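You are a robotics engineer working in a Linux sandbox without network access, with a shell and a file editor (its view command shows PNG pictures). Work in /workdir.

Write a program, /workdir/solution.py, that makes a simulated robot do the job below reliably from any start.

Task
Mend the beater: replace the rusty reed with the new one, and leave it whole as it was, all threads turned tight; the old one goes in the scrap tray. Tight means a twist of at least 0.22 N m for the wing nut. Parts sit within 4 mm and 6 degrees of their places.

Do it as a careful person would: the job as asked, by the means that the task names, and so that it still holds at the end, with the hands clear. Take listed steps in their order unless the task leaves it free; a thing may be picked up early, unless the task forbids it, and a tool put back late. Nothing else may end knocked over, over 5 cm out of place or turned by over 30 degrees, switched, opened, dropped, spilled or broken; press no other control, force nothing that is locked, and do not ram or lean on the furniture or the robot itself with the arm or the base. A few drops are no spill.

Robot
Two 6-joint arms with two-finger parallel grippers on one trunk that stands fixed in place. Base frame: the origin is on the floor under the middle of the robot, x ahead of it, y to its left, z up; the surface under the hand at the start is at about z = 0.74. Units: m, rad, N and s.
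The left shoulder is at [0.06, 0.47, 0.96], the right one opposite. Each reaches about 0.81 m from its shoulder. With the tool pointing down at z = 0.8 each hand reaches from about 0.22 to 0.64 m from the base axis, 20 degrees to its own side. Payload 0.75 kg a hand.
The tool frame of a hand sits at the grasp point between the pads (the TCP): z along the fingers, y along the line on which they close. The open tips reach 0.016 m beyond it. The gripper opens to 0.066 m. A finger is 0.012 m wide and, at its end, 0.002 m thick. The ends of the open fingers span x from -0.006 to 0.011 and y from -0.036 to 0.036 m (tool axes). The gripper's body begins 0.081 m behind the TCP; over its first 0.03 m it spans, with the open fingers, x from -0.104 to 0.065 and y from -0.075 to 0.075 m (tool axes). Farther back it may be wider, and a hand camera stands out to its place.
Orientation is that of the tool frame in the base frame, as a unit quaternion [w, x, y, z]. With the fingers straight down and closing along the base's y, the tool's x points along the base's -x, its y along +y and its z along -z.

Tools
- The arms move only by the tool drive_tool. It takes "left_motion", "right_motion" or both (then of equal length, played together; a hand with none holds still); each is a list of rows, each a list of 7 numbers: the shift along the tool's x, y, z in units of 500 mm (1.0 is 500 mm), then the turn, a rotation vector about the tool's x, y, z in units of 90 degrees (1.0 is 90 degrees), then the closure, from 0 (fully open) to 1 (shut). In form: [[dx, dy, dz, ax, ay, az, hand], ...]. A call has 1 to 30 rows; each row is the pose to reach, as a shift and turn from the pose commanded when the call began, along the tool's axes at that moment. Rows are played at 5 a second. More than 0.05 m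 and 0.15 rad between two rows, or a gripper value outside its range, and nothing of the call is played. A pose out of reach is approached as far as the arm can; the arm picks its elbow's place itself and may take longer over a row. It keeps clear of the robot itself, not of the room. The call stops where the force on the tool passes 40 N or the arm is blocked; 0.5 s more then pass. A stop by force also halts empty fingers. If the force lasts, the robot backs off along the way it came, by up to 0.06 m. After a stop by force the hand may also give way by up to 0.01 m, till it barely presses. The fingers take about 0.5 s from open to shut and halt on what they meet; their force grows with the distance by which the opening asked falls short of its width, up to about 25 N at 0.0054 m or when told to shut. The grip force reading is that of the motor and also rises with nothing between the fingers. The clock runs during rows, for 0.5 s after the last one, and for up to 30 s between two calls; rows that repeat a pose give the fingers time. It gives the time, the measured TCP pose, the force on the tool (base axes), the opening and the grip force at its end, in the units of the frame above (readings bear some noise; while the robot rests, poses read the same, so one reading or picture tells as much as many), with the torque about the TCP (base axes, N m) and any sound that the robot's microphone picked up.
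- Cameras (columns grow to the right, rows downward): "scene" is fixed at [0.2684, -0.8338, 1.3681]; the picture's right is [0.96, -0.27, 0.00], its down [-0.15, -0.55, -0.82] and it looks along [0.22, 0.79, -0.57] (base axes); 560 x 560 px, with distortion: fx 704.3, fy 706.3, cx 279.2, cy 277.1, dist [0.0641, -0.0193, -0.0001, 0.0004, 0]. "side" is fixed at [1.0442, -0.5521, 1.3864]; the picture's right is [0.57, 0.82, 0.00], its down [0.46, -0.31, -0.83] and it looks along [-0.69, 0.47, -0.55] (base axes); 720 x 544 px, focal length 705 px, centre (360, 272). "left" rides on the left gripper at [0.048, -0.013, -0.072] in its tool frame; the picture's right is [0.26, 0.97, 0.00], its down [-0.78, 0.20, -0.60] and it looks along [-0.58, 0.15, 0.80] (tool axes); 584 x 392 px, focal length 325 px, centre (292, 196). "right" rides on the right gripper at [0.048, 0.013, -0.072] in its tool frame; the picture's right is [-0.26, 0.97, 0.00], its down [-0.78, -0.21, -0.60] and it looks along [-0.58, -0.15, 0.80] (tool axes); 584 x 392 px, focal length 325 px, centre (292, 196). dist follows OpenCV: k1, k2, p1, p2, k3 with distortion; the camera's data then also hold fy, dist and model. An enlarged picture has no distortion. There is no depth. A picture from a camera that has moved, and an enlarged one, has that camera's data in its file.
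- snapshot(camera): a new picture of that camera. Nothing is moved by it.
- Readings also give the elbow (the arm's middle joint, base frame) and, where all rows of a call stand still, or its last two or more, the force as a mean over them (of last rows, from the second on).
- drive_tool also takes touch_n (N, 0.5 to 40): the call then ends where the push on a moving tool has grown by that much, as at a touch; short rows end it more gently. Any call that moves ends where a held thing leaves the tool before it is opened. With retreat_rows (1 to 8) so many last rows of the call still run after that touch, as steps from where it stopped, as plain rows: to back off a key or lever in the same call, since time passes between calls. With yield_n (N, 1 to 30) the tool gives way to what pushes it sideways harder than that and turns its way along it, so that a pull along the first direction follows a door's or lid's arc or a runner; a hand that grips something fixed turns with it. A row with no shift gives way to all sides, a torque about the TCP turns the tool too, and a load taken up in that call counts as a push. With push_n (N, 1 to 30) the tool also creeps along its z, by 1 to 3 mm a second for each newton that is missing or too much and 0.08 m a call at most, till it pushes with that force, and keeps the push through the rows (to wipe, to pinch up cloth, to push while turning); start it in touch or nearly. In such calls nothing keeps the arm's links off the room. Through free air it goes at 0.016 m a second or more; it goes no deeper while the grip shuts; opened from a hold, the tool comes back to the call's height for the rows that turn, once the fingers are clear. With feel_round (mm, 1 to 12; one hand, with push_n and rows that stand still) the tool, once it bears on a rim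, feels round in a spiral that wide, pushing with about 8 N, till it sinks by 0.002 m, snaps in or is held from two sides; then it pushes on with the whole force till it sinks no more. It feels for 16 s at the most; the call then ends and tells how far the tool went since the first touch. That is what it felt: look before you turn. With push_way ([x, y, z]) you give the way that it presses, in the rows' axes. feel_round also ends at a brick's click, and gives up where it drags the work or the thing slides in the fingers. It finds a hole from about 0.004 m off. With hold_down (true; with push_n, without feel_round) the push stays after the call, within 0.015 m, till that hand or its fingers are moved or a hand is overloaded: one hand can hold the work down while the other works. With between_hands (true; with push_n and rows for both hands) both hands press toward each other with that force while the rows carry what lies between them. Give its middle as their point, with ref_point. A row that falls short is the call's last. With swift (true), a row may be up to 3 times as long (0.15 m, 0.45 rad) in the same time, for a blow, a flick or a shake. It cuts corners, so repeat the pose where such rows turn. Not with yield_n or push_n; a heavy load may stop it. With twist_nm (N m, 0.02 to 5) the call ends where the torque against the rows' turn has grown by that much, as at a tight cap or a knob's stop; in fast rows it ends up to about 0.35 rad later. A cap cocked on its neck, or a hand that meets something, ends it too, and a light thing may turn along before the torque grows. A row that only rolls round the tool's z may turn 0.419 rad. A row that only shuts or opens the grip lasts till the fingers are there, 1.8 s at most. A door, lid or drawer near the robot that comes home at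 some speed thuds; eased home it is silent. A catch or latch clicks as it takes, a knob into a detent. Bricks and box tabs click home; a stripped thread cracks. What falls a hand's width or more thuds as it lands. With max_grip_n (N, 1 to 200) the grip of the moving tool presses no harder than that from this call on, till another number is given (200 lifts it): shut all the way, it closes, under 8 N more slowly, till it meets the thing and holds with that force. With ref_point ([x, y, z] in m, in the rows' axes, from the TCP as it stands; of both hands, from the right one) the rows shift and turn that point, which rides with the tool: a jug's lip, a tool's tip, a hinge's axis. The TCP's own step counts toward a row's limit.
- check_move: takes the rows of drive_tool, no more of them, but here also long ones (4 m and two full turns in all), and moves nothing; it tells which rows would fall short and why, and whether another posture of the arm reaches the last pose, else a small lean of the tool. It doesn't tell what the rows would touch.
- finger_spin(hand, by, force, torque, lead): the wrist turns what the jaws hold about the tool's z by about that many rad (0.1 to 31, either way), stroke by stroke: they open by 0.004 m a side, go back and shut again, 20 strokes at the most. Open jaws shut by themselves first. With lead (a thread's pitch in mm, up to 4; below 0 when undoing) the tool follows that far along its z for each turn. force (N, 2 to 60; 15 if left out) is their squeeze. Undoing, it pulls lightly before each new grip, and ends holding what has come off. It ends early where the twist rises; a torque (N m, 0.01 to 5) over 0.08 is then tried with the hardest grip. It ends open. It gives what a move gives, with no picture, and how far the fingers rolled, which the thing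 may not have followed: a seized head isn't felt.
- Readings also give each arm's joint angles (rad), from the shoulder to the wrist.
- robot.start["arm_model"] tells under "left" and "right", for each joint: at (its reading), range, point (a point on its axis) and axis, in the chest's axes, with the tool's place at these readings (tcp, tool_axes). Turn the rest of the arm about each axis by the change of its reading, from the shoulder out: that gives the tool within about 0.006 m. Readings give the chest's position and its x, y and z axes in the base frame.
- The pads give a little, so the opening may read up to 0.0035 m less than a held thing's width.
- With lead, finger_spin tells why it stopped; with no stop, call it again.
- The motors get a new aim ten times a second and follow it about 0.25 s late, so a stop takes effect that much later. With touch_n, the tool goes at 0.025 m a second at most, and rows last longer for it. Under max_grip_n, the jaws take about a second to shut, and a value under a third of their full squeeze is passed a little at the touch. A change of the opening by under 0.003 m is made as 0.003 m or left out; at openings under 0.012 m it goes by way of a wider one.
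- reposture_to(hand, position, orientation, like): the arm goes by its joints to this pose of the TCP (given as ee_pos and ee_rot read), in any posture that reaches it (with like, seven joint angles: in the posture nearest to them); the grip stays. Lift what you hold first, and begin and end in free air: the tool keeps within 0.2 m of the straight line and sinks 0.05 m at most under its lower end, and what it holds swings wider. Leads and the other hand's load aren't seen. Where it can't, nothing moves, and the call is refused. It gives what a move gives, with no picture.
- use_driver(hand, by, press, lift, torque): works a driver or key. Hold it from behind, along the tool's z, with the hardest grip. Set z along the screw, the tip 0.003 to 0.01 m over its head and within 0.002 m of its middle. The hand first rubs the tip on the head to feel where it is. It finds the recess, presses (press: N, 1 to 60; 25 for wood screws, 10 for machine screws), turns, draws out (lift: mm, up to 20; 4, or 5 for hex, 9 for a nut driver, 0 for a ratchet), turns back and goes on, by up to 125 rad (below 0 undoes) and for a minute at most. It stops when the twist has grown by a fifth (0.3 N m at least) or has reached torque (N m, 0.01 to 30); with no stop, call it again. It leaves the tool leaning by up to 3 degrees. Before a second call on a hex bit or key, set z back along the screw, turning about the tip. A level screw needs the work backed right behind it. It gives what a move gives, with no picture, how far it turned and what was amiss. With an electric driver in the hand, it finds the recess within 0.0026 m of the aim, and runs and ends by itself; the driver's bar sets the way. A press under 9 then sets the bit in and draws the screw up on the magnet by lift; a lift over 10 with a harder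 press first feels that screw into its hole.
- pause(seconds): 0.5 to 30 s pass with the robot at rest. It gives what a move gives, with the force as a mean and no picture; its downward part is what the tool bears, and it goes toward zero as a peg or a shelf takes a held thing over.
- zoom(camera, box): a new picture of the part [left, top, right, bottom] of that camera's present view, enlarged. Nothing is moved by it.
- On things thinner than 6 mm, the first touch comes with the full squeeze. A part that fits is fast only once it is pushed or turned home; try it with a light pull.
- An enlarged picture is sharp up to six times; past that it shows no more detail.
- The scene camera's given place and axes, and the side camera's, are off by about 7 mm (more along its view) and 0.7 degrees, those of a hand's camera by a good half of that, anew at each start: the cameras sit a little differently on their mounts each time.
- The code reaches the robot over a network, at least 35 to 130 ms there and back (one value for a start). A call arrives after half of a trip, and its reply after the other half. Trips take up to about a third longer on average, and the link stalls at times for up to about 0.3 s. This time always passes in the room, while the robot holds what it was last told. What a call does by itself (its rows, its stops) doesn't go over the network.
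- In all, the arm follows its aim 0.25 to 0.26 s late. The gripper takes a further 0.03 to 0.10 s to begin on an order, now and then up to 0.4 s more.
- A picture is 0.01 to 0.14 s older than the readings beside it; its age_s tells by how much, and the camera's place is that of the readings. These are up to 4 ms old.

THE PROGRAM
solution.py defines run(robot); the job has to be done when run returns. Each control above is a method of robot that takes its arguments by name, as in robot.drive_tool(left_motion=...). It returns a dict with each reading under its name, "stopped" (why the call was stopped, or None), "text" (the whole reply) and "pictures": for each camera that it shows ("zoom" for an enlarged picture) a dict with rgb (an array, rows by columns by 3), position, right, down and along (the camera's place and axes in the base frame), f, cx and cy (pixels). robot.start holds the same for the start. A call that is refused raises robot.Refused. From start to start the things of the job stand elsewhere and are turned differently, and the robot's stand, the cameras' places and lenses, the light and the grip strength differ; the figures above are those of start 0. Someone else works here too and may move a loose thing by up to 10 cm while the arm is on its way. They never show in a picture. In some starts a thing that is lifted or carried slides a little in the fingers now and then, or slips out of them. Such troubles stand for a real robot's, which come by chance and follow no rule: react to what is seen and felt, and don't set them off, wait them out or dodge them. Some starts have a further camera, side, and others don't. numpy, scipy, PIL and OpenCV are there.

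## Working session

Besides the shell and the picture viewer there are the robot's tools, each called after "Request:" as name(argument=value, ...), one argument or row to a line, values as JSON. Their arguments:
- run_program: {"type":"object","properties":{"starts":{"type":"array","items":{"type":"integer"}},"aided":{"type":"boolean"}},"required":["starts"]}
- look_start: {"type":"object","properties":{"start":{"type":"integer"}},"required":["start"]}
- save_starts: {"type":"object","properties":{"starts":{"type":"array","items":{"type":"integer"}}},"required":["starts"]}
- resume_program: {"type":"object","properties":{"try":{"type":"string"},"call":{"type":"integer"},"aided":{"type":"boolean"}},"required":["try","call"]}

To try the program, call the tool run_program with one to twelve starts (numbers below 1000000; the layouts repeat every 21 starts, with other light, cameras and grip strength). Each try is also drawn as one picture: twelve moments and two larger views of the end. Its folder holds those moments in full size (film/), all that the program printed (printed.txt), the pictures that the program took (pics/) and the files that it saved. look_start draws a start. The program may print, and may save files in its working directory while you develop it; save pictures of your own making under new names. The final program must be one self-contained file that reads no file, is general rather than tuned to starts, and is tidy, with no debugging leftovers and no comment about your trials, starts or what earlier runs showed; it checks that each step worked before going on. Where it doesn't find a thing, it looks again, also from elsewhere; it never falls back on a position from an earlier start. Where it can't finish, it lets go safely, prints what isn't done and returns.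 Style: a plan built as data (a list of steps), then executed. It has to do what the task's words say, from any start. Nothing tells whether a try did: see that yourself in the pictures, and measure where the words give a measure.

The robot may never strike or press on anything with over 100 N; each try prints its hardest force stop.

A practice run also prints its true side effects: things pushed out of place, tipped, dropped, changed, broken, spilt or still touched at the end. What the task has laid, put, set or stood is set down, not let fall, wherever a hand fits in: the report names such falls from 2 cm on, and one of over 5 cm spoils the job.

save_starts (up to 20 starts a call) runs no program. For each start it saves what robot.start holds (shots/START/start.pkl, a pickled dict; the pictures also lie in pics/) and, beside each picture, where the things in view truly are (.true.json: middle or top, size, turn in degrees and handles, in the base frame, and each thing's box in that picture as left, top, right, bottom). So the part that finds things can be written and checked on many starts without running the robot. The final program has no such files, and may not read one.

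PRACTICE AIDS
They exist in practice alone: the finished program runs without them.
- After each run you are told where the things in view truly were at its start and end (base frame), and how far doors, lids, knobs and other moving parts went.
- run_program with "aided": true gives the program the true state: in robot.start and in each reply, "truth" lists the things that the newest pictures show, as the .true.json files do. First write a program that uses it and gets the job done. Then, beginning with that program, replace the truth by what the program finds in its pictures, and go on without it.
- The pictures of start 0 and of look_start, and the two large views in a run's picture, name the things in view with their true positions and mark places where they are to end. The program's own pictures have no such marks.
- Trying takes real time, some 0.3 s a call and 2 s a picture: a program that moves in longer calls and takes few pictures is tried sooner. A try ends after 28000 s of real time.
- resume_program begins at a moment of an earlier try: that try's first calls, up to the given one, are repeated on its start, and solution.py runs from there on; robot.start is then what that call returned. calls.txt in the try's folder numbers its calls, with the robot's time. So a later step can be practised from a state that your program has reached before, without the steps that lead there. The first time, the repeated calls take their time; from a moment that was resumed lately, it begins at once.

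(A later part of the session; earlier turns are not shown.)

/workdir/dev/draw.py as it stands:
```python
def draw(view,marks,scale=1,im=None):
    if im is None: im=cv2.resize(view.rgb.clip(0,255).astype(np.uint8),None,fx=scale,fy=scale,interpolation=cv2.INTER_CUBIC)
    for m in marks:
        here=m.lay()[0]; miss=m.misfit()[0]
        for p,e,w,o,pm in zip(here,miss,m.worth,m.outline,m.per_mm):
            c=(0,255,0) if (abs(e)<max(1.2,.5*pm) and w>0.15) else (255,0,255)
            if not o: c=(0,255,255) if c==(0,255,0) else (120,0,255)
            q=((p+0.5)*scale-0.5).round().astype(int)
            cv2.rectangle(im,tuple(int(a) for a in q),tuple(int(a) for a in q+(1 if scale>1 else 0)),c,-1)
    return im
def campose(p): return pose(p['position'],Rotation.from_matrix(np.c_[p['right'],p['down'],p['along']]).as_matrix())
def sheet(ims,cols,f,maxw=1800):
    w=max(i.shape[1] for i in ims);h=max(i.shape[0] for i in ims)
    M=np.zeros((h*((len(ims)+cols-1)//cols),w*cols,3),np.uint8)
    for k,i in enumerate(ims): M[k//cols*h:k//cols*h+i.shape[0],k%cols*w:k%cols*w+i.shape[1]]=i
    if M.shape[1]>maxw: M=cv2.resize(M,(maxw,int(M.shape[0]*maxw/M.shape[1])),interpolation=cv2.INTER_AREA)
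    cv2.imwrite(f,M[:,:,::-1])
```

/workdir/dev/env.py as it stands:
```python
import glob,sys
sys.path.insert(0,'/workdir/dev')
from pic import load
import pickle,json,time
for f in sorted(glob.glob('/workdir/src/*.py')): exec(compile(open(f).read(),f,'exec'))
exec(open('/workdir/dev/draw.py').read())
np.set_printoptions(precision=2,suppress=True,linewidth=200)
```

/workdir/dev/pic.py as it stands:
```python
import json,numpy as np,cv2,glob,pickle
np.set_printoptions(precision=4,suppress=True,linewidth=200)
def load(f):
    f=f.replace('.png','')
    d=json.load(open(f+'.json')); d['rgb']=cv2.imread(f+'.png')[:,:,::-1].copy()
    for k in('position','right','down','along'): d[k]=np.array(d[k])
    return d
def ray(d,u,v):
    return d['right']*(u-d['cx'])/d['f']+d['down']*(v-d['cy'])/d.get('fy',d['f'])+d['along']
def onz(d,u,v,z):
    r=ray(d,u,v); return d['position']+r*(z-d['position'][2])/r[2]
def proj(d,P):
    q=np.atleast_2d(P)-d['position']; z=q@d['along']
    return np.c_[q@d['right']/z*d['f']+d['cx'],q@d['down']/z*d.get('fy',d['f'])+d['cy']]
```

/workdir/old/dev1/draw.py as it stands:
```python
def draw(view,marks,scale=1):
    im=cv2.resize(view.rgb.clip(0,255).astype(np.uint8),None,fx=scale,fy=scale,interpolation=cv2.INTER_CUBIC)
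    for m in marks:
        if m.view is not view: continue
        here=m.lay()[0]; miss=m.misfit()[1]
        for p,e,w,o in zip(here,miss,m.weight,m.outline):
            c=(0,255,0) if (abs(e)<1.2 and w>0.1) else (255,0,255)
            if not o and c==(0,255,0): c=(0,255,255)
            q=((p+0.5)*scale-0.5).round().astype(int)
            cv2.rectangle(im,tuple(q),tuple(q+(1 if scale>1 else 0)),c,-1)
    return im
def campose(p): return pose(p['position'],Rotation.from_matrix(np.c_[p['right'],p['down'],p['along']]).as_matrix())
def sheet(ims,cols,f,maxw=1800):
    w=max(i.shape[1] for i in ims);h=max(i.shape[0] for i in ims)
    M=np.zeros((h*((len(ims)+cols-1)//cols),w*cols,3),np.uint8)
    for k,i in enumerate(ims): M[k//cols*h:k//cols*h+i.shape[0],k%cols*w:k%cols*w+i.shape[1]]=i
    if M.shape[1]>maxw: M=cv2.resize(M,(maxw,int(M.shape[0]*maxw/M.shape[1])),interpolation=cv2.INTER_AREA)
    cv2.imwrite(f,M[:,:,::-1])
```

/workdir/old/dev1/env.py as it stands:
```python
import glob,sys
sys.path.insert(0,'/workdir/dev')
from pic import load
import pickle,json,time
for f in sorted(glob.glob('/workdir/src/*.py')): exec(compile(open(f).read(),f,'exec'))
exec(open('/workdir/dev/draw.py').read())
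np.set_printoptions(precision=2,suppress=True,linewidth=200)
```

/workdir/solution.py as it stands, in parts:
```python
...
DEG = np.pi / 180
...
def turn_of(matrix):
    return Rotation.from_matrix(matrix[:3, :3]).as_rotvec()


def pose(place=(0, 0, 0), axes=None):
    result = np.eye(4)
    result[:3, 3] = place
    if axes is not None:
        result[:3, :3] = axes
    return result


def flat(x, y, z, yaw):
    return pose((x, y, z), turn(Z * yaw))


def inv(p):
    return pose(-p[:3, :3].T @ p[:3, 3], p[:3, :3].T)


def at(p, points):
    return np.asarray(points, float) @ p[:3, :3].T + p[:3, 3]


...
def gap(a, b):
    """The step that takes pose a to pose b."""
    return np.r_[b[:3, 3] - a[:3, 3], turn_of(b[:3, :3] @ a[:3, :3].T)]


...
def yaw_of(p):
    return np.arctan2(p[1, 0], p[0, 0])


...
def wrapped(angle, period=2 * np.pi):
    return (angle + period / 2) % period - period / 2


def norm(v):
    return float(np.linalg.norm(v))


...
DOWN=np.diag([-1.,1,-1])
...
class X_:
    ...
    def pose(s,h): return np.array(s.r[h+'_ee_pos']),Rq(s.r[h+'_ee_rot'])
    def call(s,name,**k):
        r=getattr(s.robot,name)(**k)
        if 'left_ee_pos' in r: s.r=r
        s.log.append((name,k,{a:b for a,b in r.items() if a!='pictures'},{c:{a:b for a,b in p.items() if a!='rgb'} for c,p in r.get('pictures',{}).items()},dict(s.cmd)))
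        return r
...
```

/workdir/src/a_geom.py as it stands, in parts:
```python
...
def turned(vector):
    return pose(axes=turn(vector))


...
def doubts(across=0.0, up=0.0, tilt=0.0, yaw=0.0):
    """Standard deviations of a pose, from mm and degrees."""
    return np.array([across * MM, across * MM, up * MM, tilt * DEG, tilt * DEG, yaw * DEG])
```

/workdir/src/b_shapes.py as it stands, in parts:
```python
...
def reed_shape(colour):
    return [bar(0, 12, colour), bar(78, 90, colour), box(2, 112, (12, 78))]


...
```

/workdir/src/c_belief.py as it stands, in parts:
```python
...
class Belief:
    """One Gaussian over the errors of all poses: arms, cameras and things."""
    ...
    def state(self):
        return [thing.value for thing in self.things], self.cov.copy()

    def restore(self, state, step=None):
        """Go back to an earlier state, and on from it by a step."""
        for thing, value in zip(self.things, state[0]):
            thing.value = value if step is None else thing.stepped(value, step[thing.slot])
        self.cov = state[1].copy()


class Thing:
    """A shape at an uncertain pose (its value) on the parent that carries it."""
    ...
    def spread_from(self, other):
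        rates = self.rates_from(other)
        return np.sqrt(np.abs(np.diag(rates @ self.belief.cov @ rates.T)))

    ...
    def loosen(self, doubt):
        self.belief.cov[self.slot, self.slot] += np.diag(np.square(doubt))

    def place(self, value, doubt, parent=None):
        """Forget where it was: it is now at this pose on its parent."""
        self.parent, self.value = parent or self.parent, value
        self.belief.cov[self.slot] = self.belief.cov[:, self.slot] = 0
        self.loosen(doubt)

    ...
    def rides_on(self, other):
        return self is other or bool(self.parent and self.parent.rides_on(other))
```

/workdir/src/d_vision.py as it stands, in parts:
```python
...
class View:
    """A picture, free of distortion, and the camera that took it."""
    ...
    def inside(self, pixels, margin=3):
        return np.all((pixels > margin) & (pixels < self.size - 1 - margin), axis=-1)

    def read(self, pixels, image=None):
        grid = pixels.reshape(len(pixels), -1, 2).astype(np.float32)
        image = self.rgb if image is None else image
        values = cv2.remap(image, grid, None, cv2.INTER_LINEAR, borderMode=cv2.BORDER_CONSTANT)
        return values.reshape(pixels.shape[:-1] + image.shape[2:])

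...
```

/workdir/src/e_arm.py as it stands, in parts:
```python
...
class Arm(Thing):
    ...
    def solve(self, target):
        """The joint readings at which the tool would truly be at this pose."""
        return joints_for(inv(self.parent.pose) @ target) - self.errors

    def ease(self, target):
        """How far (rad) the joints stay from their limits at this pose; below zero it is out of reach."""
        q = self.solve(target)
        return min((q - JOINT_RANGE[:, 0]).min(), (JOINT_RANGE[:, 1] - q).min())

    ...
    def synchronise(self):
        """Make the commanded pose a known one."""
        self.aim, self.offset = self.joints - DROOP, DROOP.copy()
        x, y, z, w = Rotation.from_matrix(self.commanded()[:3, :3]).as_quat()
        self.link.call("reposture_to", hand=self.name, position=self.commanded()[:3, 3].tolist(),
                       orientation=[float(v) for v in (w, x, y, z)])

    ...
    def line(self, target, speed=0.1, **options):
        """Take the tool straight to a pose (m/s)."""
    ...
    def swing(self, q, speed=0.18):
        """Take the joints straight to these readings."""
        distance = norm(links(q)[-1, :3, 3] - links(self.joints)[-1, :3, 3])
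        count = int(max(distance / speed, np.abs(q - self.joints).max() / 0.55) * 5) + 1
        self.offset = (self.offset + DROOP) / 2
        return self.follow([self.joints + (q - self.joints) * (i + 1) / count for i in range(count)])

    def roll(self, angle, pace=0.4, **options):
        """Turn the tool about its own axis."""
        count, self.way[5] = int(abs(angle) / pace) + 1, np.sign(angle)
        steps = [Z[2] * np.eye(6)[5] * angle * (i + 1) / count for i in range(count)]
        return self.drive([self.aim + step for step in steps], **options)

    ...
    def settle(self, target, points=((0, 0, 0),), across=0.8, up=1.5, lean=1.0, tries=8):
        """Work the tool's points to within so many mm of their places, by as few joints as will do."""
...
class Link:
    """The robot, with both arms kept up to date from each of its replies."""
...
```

View /tmp/m.png

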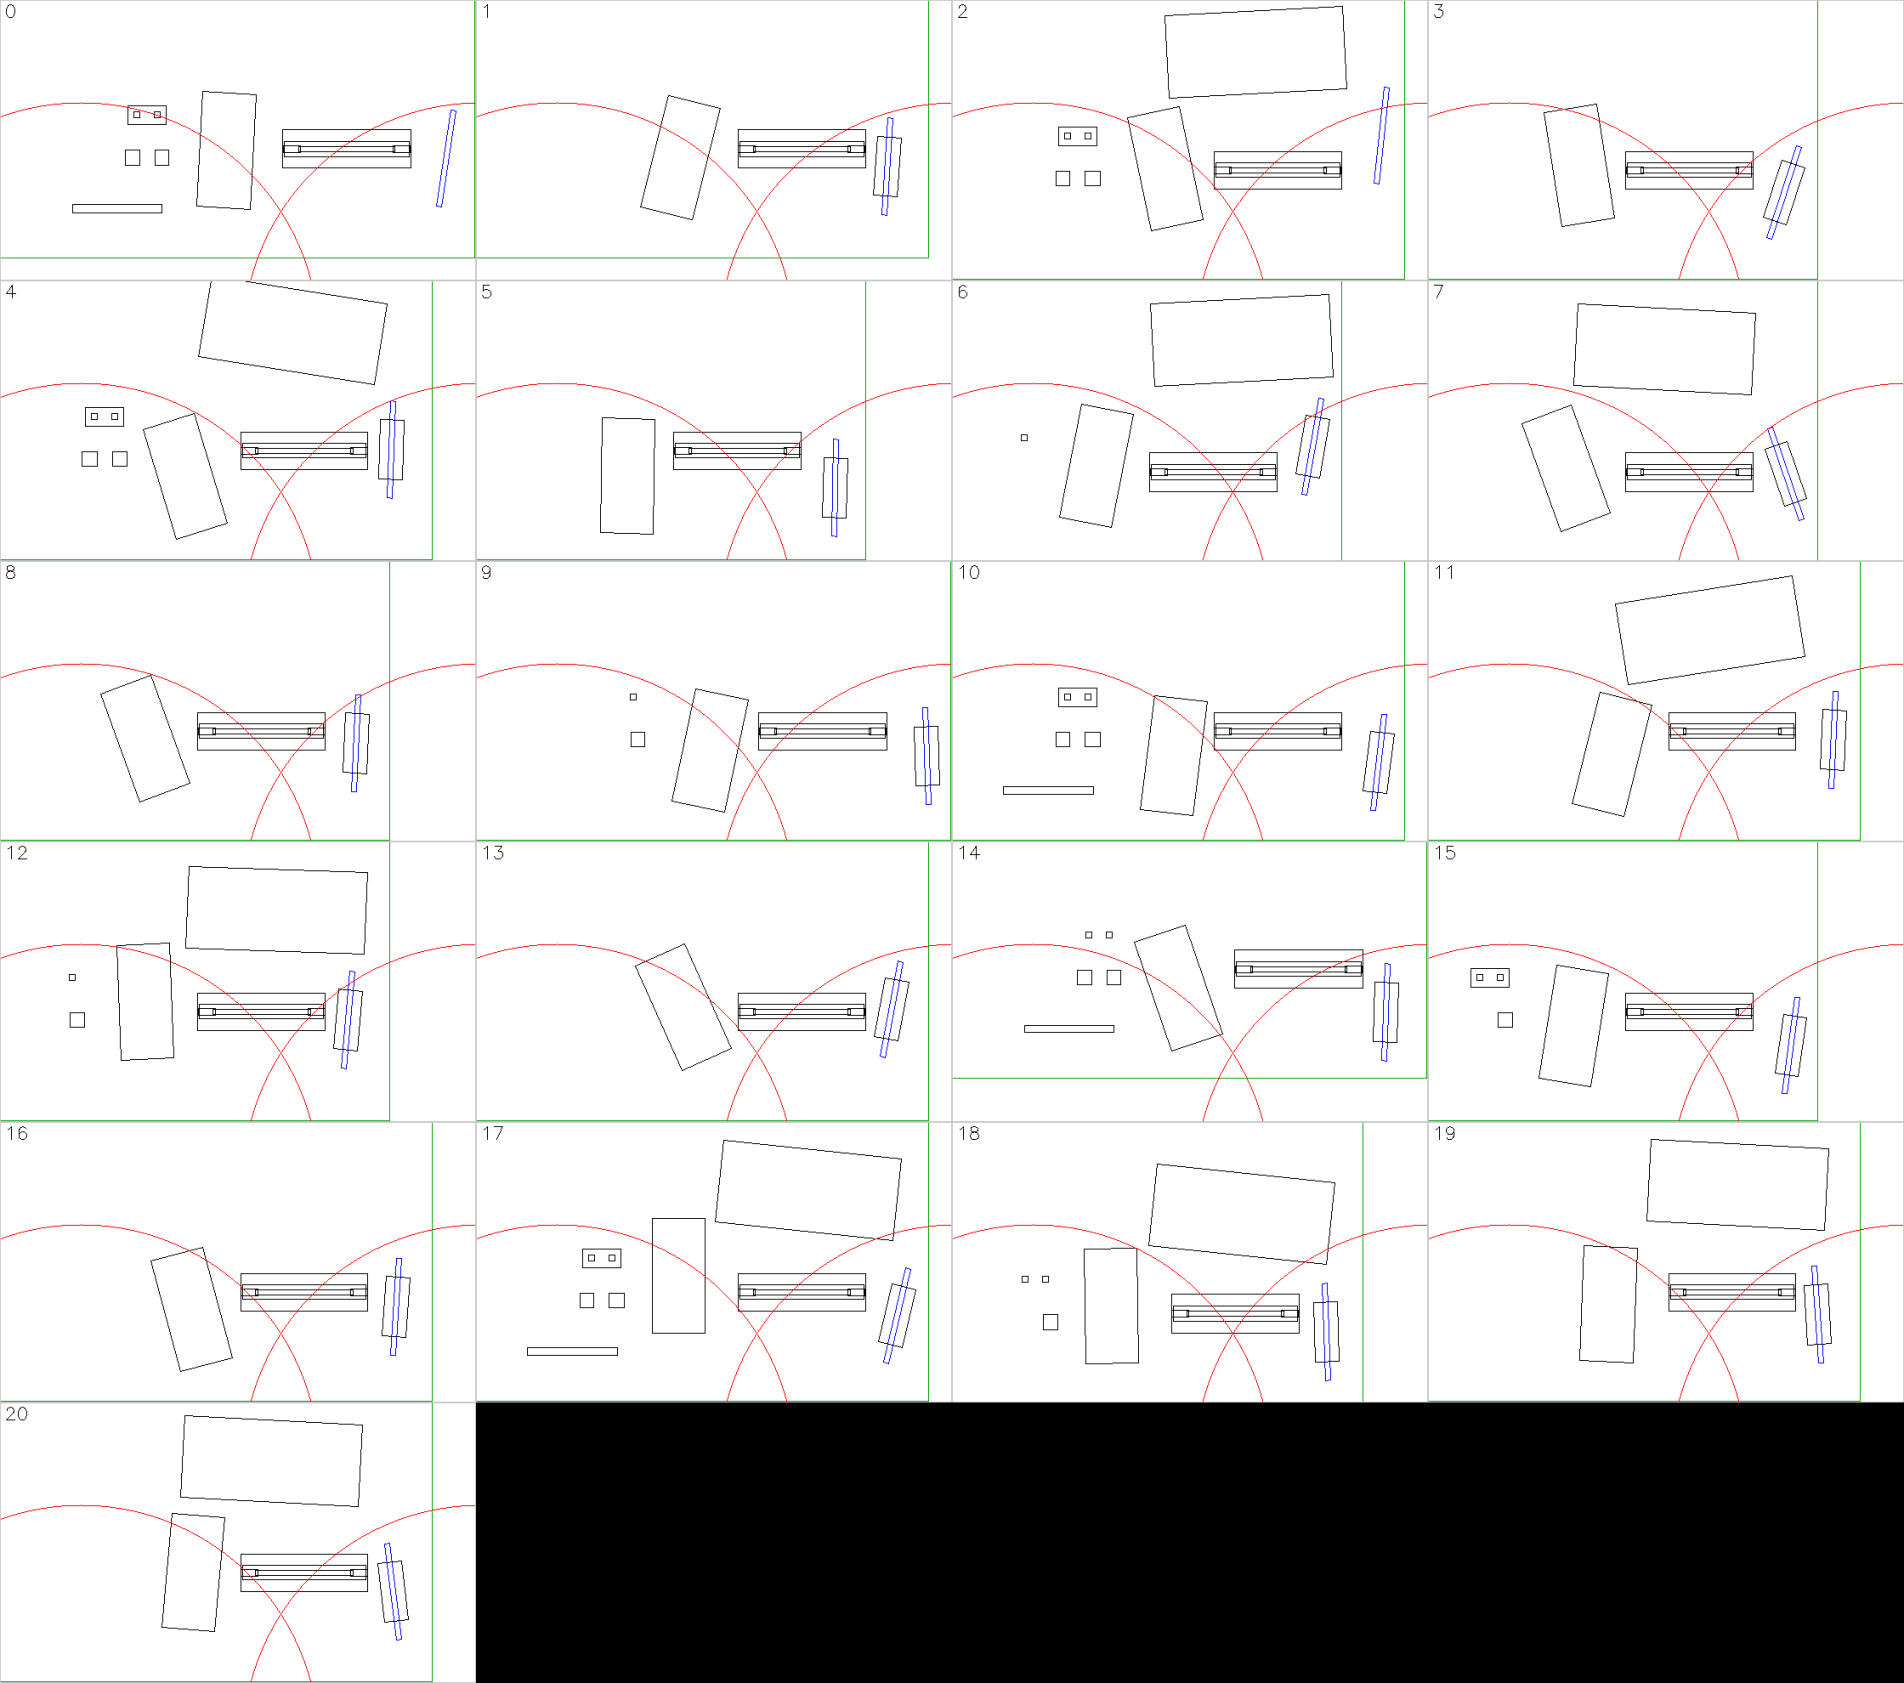

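```bash
cd /workdir; cat > src/f_bench.py <<'E'


# ---------------------------------------------------------------- the bench and how it is watched

TABLE_HEIGHT = 0.74
CAP_SEAT, REED_SEAT, BLOCK_SEAT = pose(Z * 0.111), pose(Z * 0.030), pose(Z * 0.010)
STUD_SPAN, STUD_TOP, NUT_SEAT = 0.129, 0.147, 0.135
PLAIN_SIGHT = np.array([-0.3, 0, 0.954])        # the way, in the tool's axes, in which a hand's camera sees best


def hand(place, heading=0.0, lean=0.0):
    """A tool pose with the fingers down, then swung toward where the camera looks."""
    return flat(*place, heading) @ turned(-Y * lean) @ DOWN


def corners(things):
    return np.concatenate([at(thing.pose, part.corners) for thing in things for part in thing.shape])


class Bench:
    """The arms, the cameras and the things of the job."""

    def __init__(self, robot):
        self.belief = belief = Belief()
        self.link = Link(robot, belief)
        self.arms = self.left, self.right = self.link.arms
        picture = robot.start["pictures"]["scene"]
        axes = Rotation.from_matrix(np.c_[picture["right"], picture["down"], picture["along"]]).as_matrix()
        self.scene = Thing(belief, "scene camera", value=pose(picture["position"], axes), doubt=doubts(6, 6, 0.5, 0.5))
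        self.lenses = {camera: View(robot.start["pictures"][camera.name.split()[0]], camera)
                       for camera in (self.scene, self.left.camera, self.right.camera)}
        self.table = Thing(belief, "table", value=pose(Z * TABLE_HEIGHT), doubt=doubts(up=1.5))
        self.frame = Thing(belief, "beater", FRAME, self.table)
        self.cap = Thing(belief, "cap", CAP, self.frame, CAP_SEAT, doubts(0.1))
        self.nuts = [Thing(belief, name + " nut", NUT, self.frame, pose((0, s * STUD_SPAN, NUT_SEAT)), doubts(yaw=3))
                     for name, s in (("left", 1), ("right", -1))]
        self.old_reed = Thing(belief, "rusty reed", reed_shape("dark"), self.frame, REED_SEAT, doubts(0.3))
        self.block = Thing(belief, "reed block", BLOCK, self.table)
        self.new_reed = Thing(belief, "new reed", reed_shape("blue"), self.table)
        self.tray = Thing(belief, "scrap tray", TRAY, self.table)
        for thing in (self.frame, self.block, self.new_reed, self.tray):
            self.mark_found(thing, False)

    def mark_found(self, thing, found):
        for other in self.belief.things:
            if other.rides_on(thing):
                other.found = found

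    def view(self, camera, points=None):
        """A new picture; with points, enlarged round them as far as that shows more."""
        name, lens = camera.name.split()[0], self.lenses[camera]
        if points is not None:
            pixels = np.clip(lens.pixels(points), 0, lens.size)
            scale = lens.focal[0] / np.linalg.norm(points - camera.pose[:3, 3], axis=1).mean()
            times = min((lens.size / (np.ptp(pixels, axis=0) + 0.03 * scale)).min(), 3000 / scale, 6)
            if times > 1.25:
                half = lens.size / times / 2
                middle = np.clip((pixels.min(axis=0) + pixels.max(axis=0)) / 2, half, lens.size - half)
                window = [int(v) for v in np.r_[middle - half, middle + half].round()]
                return View(self.link.call("zoom", camera=name, box=window)["pictures"]["zoom"], camera)
        return View(self.link.call("snapshot", camera=name)["pictures"][name], camera)

    def see(self, view, things, need=0.55, least=15):
        """Take in what the view tells of things that belong together; gives whether they showed."""
        sighting = sight(view, things)
        good = sighting.count >= least and sighting.share >= need and sighting.surprise < 45
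        if good:
            self.belief.restore(sighting.state)
        return good

    def search(self, view, things, height=0.0):
        """Look for a thing all over the table, the likelier places first."""
        thing, before = things[0], self.belief.state()
        self.mark_found(thing, True)
        places = itertools.product((0.44, 0.58, 0.3), np.arange(-0.42, 0.5, 0.14), np.array([0, 90, 45, -45]) * DEG)
        best = None
        for x, y, yaw in sorted(places, key=lambda p: abs(p[0] - 0.46) + 0.3 * abs(p[1]) + (p[2] % (np.pi / 2) > 0.1)):
            self.belief.restore(before)
            thing.place(flat(x, y, height, yaw), doubts(45, yaw=14), self.table)
            if view.inside(view.pixels(thing.pose[:3, 3]), -40):
                sighting = sight(view, things)
                if sighting.share > 0.7 and sighting.count > 60 and (best is None or sighting.score > best.score):
                    best = sighting
                    break
        self.belief.restore(best.state if best else before)
        self.mark_found(thing, best is not None)
        return best is not None

    def on_frame(self):
        """The beater's frame, with its cap while that is on."""
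        return [self.frame] + [self.cap] * (self.cap.parent is self.frame)

    def facing(self, arm, point, heading, lean, distance):
        """The tool pose from which the arm's camera has a point in plain sight."""
        axes = hand((0, 0, 0), heading, lean)[:3, :3]
        return pose(point - axes @ (distance * PLAIN_SIGHT + arm.camera.value[:3, 3]), axes)
E
cat > dev/harness.py <<'E'


# ---- development only
import pickle, io, time, base64, zlib, traceback, os
np.set_printoptions(precision=2, suppress=True, linewidth=200)
class _P(pickle.Pickler):
    def persistent_id(s, o):
        if isinstance(o, type) and globals().get(o.__name__) is o and o.__name__ in ('Part','Belief','Thing','Arm','Link','Bench','Job','View','Marks','Sighting','Ground','Trouble','Grasp'): return o.__name__
        if isinstance(o, Rec): return '@robot'
        if isinstance(o, np.ndarray) and o.ndim == 3 and o.size > 100000: return '@image'
def dumps(o):
    f = io.BytesIO(); _P(f).dump(o); return zlib.compress(f.getvalue())
def loads(b, robot=None):
    class U(pickle.Unpickler):
        def persistent_load(s, i): return robot if i == '@robot' else None if i == '@image' else globals()[i]
    return U(io.BytesIO(zlib.decompress(b))).load()
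class Rec:
    def __init__(s, robot, n=0): s.robot, s.start, s.Refused, s.log, s.n, s.truth = robot, robot.start, robot.Refused, [], n, robot.start.get('truth', [])
    def __getattr__(s, name):
        def f(**k):
            r = getattr(s.robot, name)(**k); s.n += 1
            s.truth = r.get('truth', s.truth)
            s.log.append((s.n, name, k, {a: b for a, b in r.items() if a != 'pictures'}))
            if r.get('stopped'): print('   STOP', s.n, name, r['stopped'][:110])
            return r
        return f
    def save(s): pickle.dump(s.log, open('log.pkl', 'wb'))
    def true(s, name): return [(np.array(t['centre']) * 1e3, t['yaw'], t['tilt']) for t in s.truth if t['name'] == name]
def mm(p): return np.r_[p[:3, 3] * 1e3, np.degrees(turn_of(p))]
def err(a, b): return gap(a, b) * [1e3, 1e3, 1e3, 57.3, 57.3, 57.3]
_see, _view, _k = Bench.see, Bench.view, [0]
def _dev_view(s, camera, points=None):
    v = _view(s, camera, points); v.n = s.link.robot.n; return v
_sight = sight
_last = [None]
def sight(view, things):
    _last[0] = _sight(view, things); return _last[0]
def _dev_see(s, view, things, *a, **k):
    _k[0] += 1; tag = f'see{getattr(view, "n", 0):04d}_{_k[0]:03d}'; t0 = time.process_time()
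    open(tag + '.pkl', 'wb').write(dumps((s, view.camera, things)))
    rel = inv(view.camera.pose) @ things[0].pose; before = things[0].pose; sp = things[0].spread_from(view.camera)
    ok = _see(s, view, things, *a, **k); g = _last[0]
    st = s.belief.state(); s.belief.restore(g.state)
    d = err(view.camera.pose @ rel, things[0].pose)
    cv2.imwrite(tag + '.jpg', draw(view, g.marks)[:, :, ::-1], [1, 92]); s.belief.restore(st)
    open('sees.txt', 'a').write(f'{tag} {view.camera.name[:5]} {"+".join(t.name for t in things)} ok={ok} n={g.count} share={g.share:.2f} surprise={g.surprise:.1f} moved={d} prior={sp * [1e3, 1e3, 1e3, 57.3, 57.3, 57.3]} {time.process_time() - t0:.1f}s\n')
    return ok
Bench.see, Bench.view = _dev_see, _dev_view
E
cat > build.py <<'E'
import sys,glob,base64
src=''.join(open(f).read() for f in sorted(glob.glob('/workdir/src/*.py')))
if len(sys.argv)>1:
    src+=open('/workdir/dev/harness.py').read()+open('/workdir/dev/draw.py').read()
    if len(sys.argv)>2: src+='STATE=%r\n'%base64.b64encode(open(sys.argv[2],'rb').read()).decode()
    else: src+='STATE=None\n'
    src+=open('/workdir/dev/'+sys.argv[1]).read()
open('/workdir/solution.py','w').write(src); compile(src,'s','exec'); print(len(src.splitlines()),'lines')
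E
cat > /tmp/t1.py <<'E'
exec(open('/workdir/dev/env.py').read())
class R: pass
T=pickle.load(open('dev/layouts.pkl','rb')); ims=[]
for i in range(21):
    r=R(); r.start=pickle.load(open(f'shots/{i}/start.pkl','rb')); b=Bench(r); out=[]
    for a in b.arms:
        v=b.lenses[a.camera]; s=sight(v,a.fingers); out.append(f'{s.share:.2f}/{s.surprise:.0f}'); b.belief.restore(s.state)
    print(i,out)
    for things,name,h in(([b.frame,b.cap],'loom beater',0),([b.new_reed],'new reed',.01),([b.tray],'scrap tray',0)):
        tr=[t for t in T[i] if t['name']==name][0]; t0=time.time()
        for cam in(b.scene,b.right.camera,b.left.camera):
            ok=b.search(b.lenses[cam],things,h)
            if ok: break
        p=things[0].pose; yaw=np.degrees(wrapped(yaw_of(p)-np.radians(tr['yaw']+(0 if name=='scrap tray' else 90)),np.pi))
        print('   ',name,ok,cam.name,(p[:2,3]-tr['centre'][:2])*1e3,round(yaw,1),f'{time.time()-t0:.1f}s',flush=True)
E
timeout 550 python /tmp/t1.py
```

```text
0 ['1.00/3', '0.99/2']
    loom beater True scene camera [-6.87  3.45] 0.5 0.2s
    new reed True right camera [-34.69  58.03] 7.1 9.3s
    scrap tray True scene camera [-10.     0.85] -0.1 0.2s
1 ['0.98/4', '0.98/10']
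    loom beater True scene camera [-1.04 28.4 ] -0.7 0.2s
    new reed True right camera [29.03 25.17] 5.0 9.1s
    scrap tray True scene camera [2.59 8.92] -0.4 0.2s
2 ['1.00/19', '1.00/2']
    loom beater True scene camera [-13.42  -3.04] 0.7 0.2s
    new reed True scene camera [-14.59  -1.16] 0.7 5.3s
    scrap tray True scene camera [-22.43   1.12] 0.3 1.0s
3 ['0.99/1', '1.00/4']
    loom beater True scene camera [-6.09 -4.59] -0.1 0.2s
    new reed True scene camera [-0.65  1.38] 0.3 0.2s
    scrap tray True scene camera [0.14 0.26] 1.1 1.0s
4 ['0.98/6', '1.00/12']
    loom beater True scene camera [-0.34  4.13] 0.5 0.2s
    new reed True right camera [-9.25 25.92] 5.9 8.4s
    scrap tray True scene camera [-2.27 -1.66] 0.8 0.2s
5 ['0.99/16', '1.00/2']
    loom beater True scene camera [-1.94  0.8 ] -0.1 0.2s
    new reed True right camera [ 34.55 -21.64] -0.7 11.2s
    scrap tray True scene camera [-1.52 -0.72] 0.2 0.6s
6 ['1.00/4', '1.00/2']
    loom beater True scene camera [-2.16 -7.76] 0.1 0.2s
    new reed True scene camera [-5.9  -0.82] -0.9 0.2s
    scrap tray True scene camera [-8.61 -4.72] 0.2 0.6s
7 ['0.99/2', '1.00/15']
    loom beater True scene camera [17.5 -9.9] -0.3 0.2s
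    new reed True scene camera [10.71  5.06] 0.4 0.2s
    scrap tray True scene camera [14.29  0.21] -1.0 4.3s
8 ['0.99/5', '1.00/2']
    loom beater True scene camera [-0.11 12.2 ] 0.4 0.2s
    new reed True scene camera [-0.38 17.98] -0.2 0.2s
    scrap tray True left camera [  6.17 -15.85] -3.0 13.6s
9 ['0.99/4', '0.98/6']
    loom beater True scene camera [-1.38 19.46] -0.2 0.2s
    new reed True right camera [ 2.3  26.97] 3.0 8.3s
    scrap tray True scene camera [-4.85 17.22] 0.1 0.2s
10 ['0.99/3', '0.99/2']
    loom beater True scene camera [ 0.84 12.5 ] 0.1 0.2s
    new reed True scene camera [ 7.47 22.25] 0.8 1.8s
    scrap tray True scene camera [12.17 13.52] -0.0 0.2s
11 ['0.99/18', '0.97/3']
    loom beater True scene camera [20.38 -2.91] 0.2 0.2s
    new reed True scene camera [19.2   1.14] -0.4 0.4s
    scrap tray True scene camera [15.87  1.69] 0.7 0.6s
12 ['1.00/6', '1.00/5']
    loom beater True scene camera [ -3.07 -18.38] -0.3 0.2s
    new reed True right camera [-14.58  39.52] -1.3 8.0s
    scrap tray True scene camera [ -1.94 -24.68] 0.3 0.6s
13 ['0.96/2', '0.99/14']
    loom beater True scene camera [-16.1  17.3] 0.5 0.2s
    new reed True right camera [-1.48 -2.72] -1.5 8.2s
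    scrap tray True left camera [17.27 27.33] 4.5 14.0s
14 ['1.00/4', '1.00/14']
    loom beater True scene camera [-6.21 13.48] 1.4 0.2s
    new reed True right camera [-10.2   -8.38] -0.9 8.9s
    scrap tray True scene camera [-14.29  14.98] 0.1 0.2s
15 ['1.00/7', '0.99/8']
    loom beater True scene camera [13.79  5.08] 0.7 0.2s
    new reed True scene camera [15.11 11.5 ] -0.1 0.2s
    scrap tray True scene camera [9.32 7.67] 1.0 0.6s
16 ['1.00/7', '0.99/2']
    loom beater True scene camera [-6.54 18.85] -0.6 0.6s
    new reed True right camera [ 8.55 16.55] 4.8 7.9s
    scrap tray True right camera [ 307.56 -287.66] 83.5 11.4s
17 ['1.00/8', '1.00/3']
    loom beater True scene camera [9.93 3.1 ] -0.3 0.2s
    new reed True scene camera [ 7.05 11.78] -1.1 0.4s
    scrap tray True left camera [ -7.46 -12.67] -5.3 13.3s
18 ['0.99/1', '1.00/3']
    loom beater True scene camera [ 5.38 -0.17] -0.6 0.2s
    new reed True right camera [33.98  8.8 ] 4.3 8.1s
    scrap tray True left camera [ 17.51 -10.92] -3.3 13.6s
19 ['0.47/3', '1.00/2']
    loom beater True scene camera [ 8.12 -8.56] -0.2 0.2s
    new reed True scene camera [ 8.15 -1.93] -0.2 0.4s
    scrap tray True scene camera [ 8.56 -6.8 ] -0.9 0.6s
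20 ['0.98/6', '1.00/3']
    loom beater True scene camera [-2.48 -1.83] 0.1 0.2s
    new reed True scene camera [-0.9   1.01] 0.8 0.4s
    scrap tray True scene camera [-3.81 -1.21] 0.2 0.2s
```

```bash
cd /workdir; cat > dev/e3.py <<'E'
def show(b,arm,tag,target=None):
    r=b.link.reply; R=b.link.robot
    print(tag,R.n,'t',r['clock'],'' if target is None else err(target,arm.pose),'w',arm.width,r[arm.name+'_gripper_force'],'F',r[arm.name+'_force'],'Tz',r[arm.name+'_torque'][2],'nuts',[(p.tolist(),y,t) for p,y,t in R.true('wing nut')],'beater',[(p.tolist(),y,t) for p,y,t in R.true('loom beater')])
def run(robot):
    R=Rec(robot); b=Bench(R)
    try:
        for a in b.arms: a.synchronise()
        for a in b.arms: a.line(hand((0.28,0.24*a.sign,1.12),0,8*DEG),0.15)
        print(b.search(b.view(b.scene),b.on_frame()),mm(b.frame.pose))
        mid=at(b.frame.pose,(0,0,.09))
        for a in b.arms:
            v=b.view(a.camera); b.see(v,a.fingers); b.see(v,b.on_frame())
            for heading,lean,d,off in((0,10,.3,.08),(-90*a.sign,10,.27,.05),(90*a.sign,-10,.25,.12),(-160*a.sign,0,.25,.1)):
                p=b.facing(a,mid+Y*off*a.sign,heading*DEG,lean*DEG,d); print(a.name,p[:3,3],round(a.ease(p),2))
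                if a.ease(p)<0: continue
                a.swing(a.solve(p)); print('  landed',err(p,a.pose)); b.see(b.view(a.camera),b.on_frame())
            print(a.name,'errors',a.value*1e3,'mount',a.camera.value[:3,3]*1e3,'frame',mm(b.frame.pose))
            a.swing(a.solve(hand((0.28,0.3*a.sign,1.12),0,8*DEG)))
        b.see(b.view(b.scene,corners(b.on_frame())),b.on_frame())
        a=b.right; nut=b.nuts[1]
        grip=lambda h=0,ang=0:nut.pose@hand((0,0,0.0195+h),ang)
        a.swing(a.solve(grip(.06))); a.grip(0.056); b.see(b.view(a.camera),b.on_frame())
        a.line(grip(.015),.05); show(b,a,'hover',grip(.015)); v=b.view(a.camera); b.see(v,b.on_frame()); b.see(v,[nut])
        a.line(grip(),.02); show(b,a,'down',grip())
        n=R.n; print('settle',a.settle(grip(),across=.6,up=1.2),R.n-n); show(b,a,'settled',grip())
        v=b.view(a.camera); b.see(v,b.on_frame()); b.see(v,[nut])
        n=R.n; print('settle',a.settle(grip(),across=.6,up=1.2),R.n-n); show(b,a,'settled',grip()); print(a.joints)
        open('state.pkl','wb').write(dumps(b))
        for k in range(6):
            a.grip(0.030,3); show(b,a,'shut',grip())
            if k<2: b.view(a.camera)
            if k==0:
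                for s in range(4): a.roll(-.05,.05); show(b,a,'  bit',grip())
                a.roll(-np.pi+.2)
            else: a.roll(-np.pi)
            a.grip(a.opening); show(b,a,'turned',grip(0,np.pi))
            if k<2: b.view(a.camera)
            a.grip(0.052,2); a.roll(np.pi); a.grip(a.opening)
            nut.loosen(doubts(0,1,0,5)); v=b.view(a.camera); b.frame.loosen(doubts(.5,0,0,.2)); b.see(v,b.on_frame()); b.see(v,[nut]); print('nut',mm(nut.value),'frame',mm(b.frame.pose))
            n=R.n; print('settle',a.settle(grip(),across=.8,up=1.2),R.n-n)
        open('state2.pkl','wb').write(dumps(b))
    except Exception: traceback.print_exc(); print(traceback.format_exc())
    finally: R.save()
E
python build.py e3.py
```

```text
928 lines
```

Request:
run_program(
  starts=[18],
  aided=true,
)

```text
start 18: the program ran to its end; ended at 177 s after 134 calls; force stops 0; side effects: none; picture: runs/006_start18/film.png
truly, at the start (base frame, m): new reed middle [0.367, -0.22, 0.795], turned 2.0 degrees; reed cap middle [0.41, -0.005, 0.863], turned -90.0 degrees; wing nut middle [0.41, 0.124, 0.885], turned -90.0 degrees; wing nut middle [0.41, -0.134, 0.885], turned -90.0 degrees; rusty reed middle [0.41, -0.005, 0.815], turned -90.0 degrees; scrap top [0.428, 0.286, 0.744], turned -89.0 degrees; reed block middle [0.367, -0.22, 0.754], turned -88.0 degrees; loom beater middle [0.41, -0.005, 0.813], turned -90.0 degrees; scrap tray middle [0.428, 0.286, 0.752], turned -89.0 degrees; wick pin middle [0.491, 0.441, 0.811], turned -90.0 degrees; beater leaflet middle [0.644, -0.021, 0.873], turned -96.0 degrees; star knob middle [0.39, 0.43, 0.75], turned -90.0 degrees; wick pin middle [0.491, 0.489, 0.811], turned -90.0 degrees
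truly, at the end (base frame, m): new reed middle [0.367, -0.22, 0.795], turned 2.0 degrees; reed cap middle [0.414, -0.007, 0.863], turned -88.0 degrees; wing nut middle [0.409, 0.121, 0.885], turned -88.0 degrees; wing nut middle [0.418, -0.136, 0.888], turned 89.0 degrees; rusty reed middle [0.413, -0.008, 0.815], turned -88.0 degrees; scrap top [0.428, 0.286, 0.744], turned -89.0 degrees; reed block middle [0.367, -0.22, 0.754], turned -88.0 degrees; loom beater middle [0.413, -0.007, 0.813], turned -88.0 degrees; beater leaflet middle [0.644, -0.021, 0.873], turned -96.0 degrees; wick pin middle [0.491, 0.441, 0.811], turned -90.0 degrees; wick pin middle [0.491, 0.489, 0.811], turned -90.0 degrees; star knob middle [0.39, 0.43, 0.75], turned -90.0 degrees; scrap tray middle [0.428, 0.286, 0.752], turned -89.0 degrees; star knob middle [0.39, 0.5, 0.75], turned -90.0 degrees; wick bar middle [0.27, 0.535, 0.746], turned -90.0 degrees
 Tz 0.03 nuts [([437.0, 124.0, 890.0], -89.0, 10), ([440.0, -134.0, 890.0], 90.0, 10)] beater [([426.0, -5.0, 819.0], -89.0, 10)]
nut [   0.   -129.    134.87    0.      0.      1.49] frame [410.88   1.29 737.54  -0.    -0.     0.99]
settle 1.0374524736221058 8
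shut 88 t 124.2 [ 1.7   0.04  2.23  0.44 -1.13 -0.05] w 0.039 29.3 F [4.3, 5.2, 0.3] Tz 0.02 nuts [([408.0, 122.0, 885.0], -88.0, 0), ([415.0, -136.0, 886.0], 92.0, 0)] beater [([412.0, -7.0, 813.0], -88.0, 0)]
turned 90 t 127.2 [ 2.56 -0.51  3.39  0.39 -1.38 -0.67] w 0.039 28.9 F [4.5, 4.0, -0.3] Tz -0.07 nuts [([408.0, 122.0, 885.0], -88.0, 0), ([417.0, -136.0, 886.0], -89.0, 0)] beater [([413.0, -7.0, 813.0], -88.0, 0)]
nut [   0.   -129.    136.66    0.      0.      1.46] frame [411.86   1.05 737.49  -0.    -0.     1.34]
settle 1.5209196514887942 8
shut 103 t 140.9 [-0.79 -0.47  1.11  1.01 -0.86 -0.2 ] w 0.039 30.0 F [4.3, 4.0, -0.2] Tz 0.05 nuts [([409.0, 122.0, 885.0], -88.0, 0), ([417.0, -136.0, 886.0], -89.0, 0)] beater [([413.0, -7.0, 813.0], -88.0, 0)]
turned 105 t 143.9 [ 1.03 -0.51  2.08  1.29 -1.19 -1.15] w 0.039 29.4 F [4.1, 3.5, 0.3] Tz -0.03 nuts [([406.0, 122.0, 886.0], -88.0, 1), ([415.0, -136.0, 887.0], 90.0, 1)] beater [([412.0, -7.0, 814.0], -88.0, 1)]
nut [   0.   -129.    135.53    0.      0.     -0.99] frame [412.72   1.03 737.51  -0.    -0.     1.77]
settle 0.8668978618294292 4
shut 114 t 153.8 [ 0.06 -0.41  0.58 -0.2  -0.51 -0.22] w 0.039 29.6 F [-7.0, -5.5, 1.1] Tz 0.02 nuts [([409.0, 121.0, 885.0], -88.0, 0), ([418.0, -136.0, 887.0], 90.0, 0)] beater [([413.0, -7.0, 813.0], -88.0, 0)]
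turned 116 t 156.8 [ 0.73 -0.4   1.22 -0.41 -0.61 -1.05] w 0.039 29.4 F [-2.5, -2.4, 3.0] Tz -0.03 nuts [([410.0, 122.0, 885.0], -88.0, 0), ([419.0, -136.0, 887.0], -91.0, 0)] beater [([414.0, -7.0, 814.0], -88.0, 0)]
nut [   0.   -129.    136.02    0.      0.     -2.22] frame [412.97   0.61 737.53  -0.    -0.     2.  ]
settle 0.8167995030895214 6
shut 127 t 168.6 [0.56 0.12 0.3  0.31 0.73 0.09] w 0.039 29.6 F [2.0, 1.5, 2.9] Tz 0.05 nuts [([409.0, 121.0, 885.0], -88.0, 0), ([418.0, -136.0, 887.0], -91.0, 0)] beater [([413.0, -7.0, 813.0], -88.0, 0)]
turned 129 t 171.6 [-0.87 -0.23  0.79 -0.12  0.71 -0.02] w 0.039 29.9 F [1.6, 2.4, 5.5] Tz -0.07 nuts [([409.0, 121.0, 885.0], -88.0, 0), ([418.0, -136.0, 888.0], 89.0, 0)] beater [([413.0, -7.0, 813.0], -88.0, 0)]
nut [   0.   -129.    136.15    0.      0.     -2.81] frame [413.     0.26 737.54  -0.    -0.     2.23]
settle 0.8686045998847911 1
```

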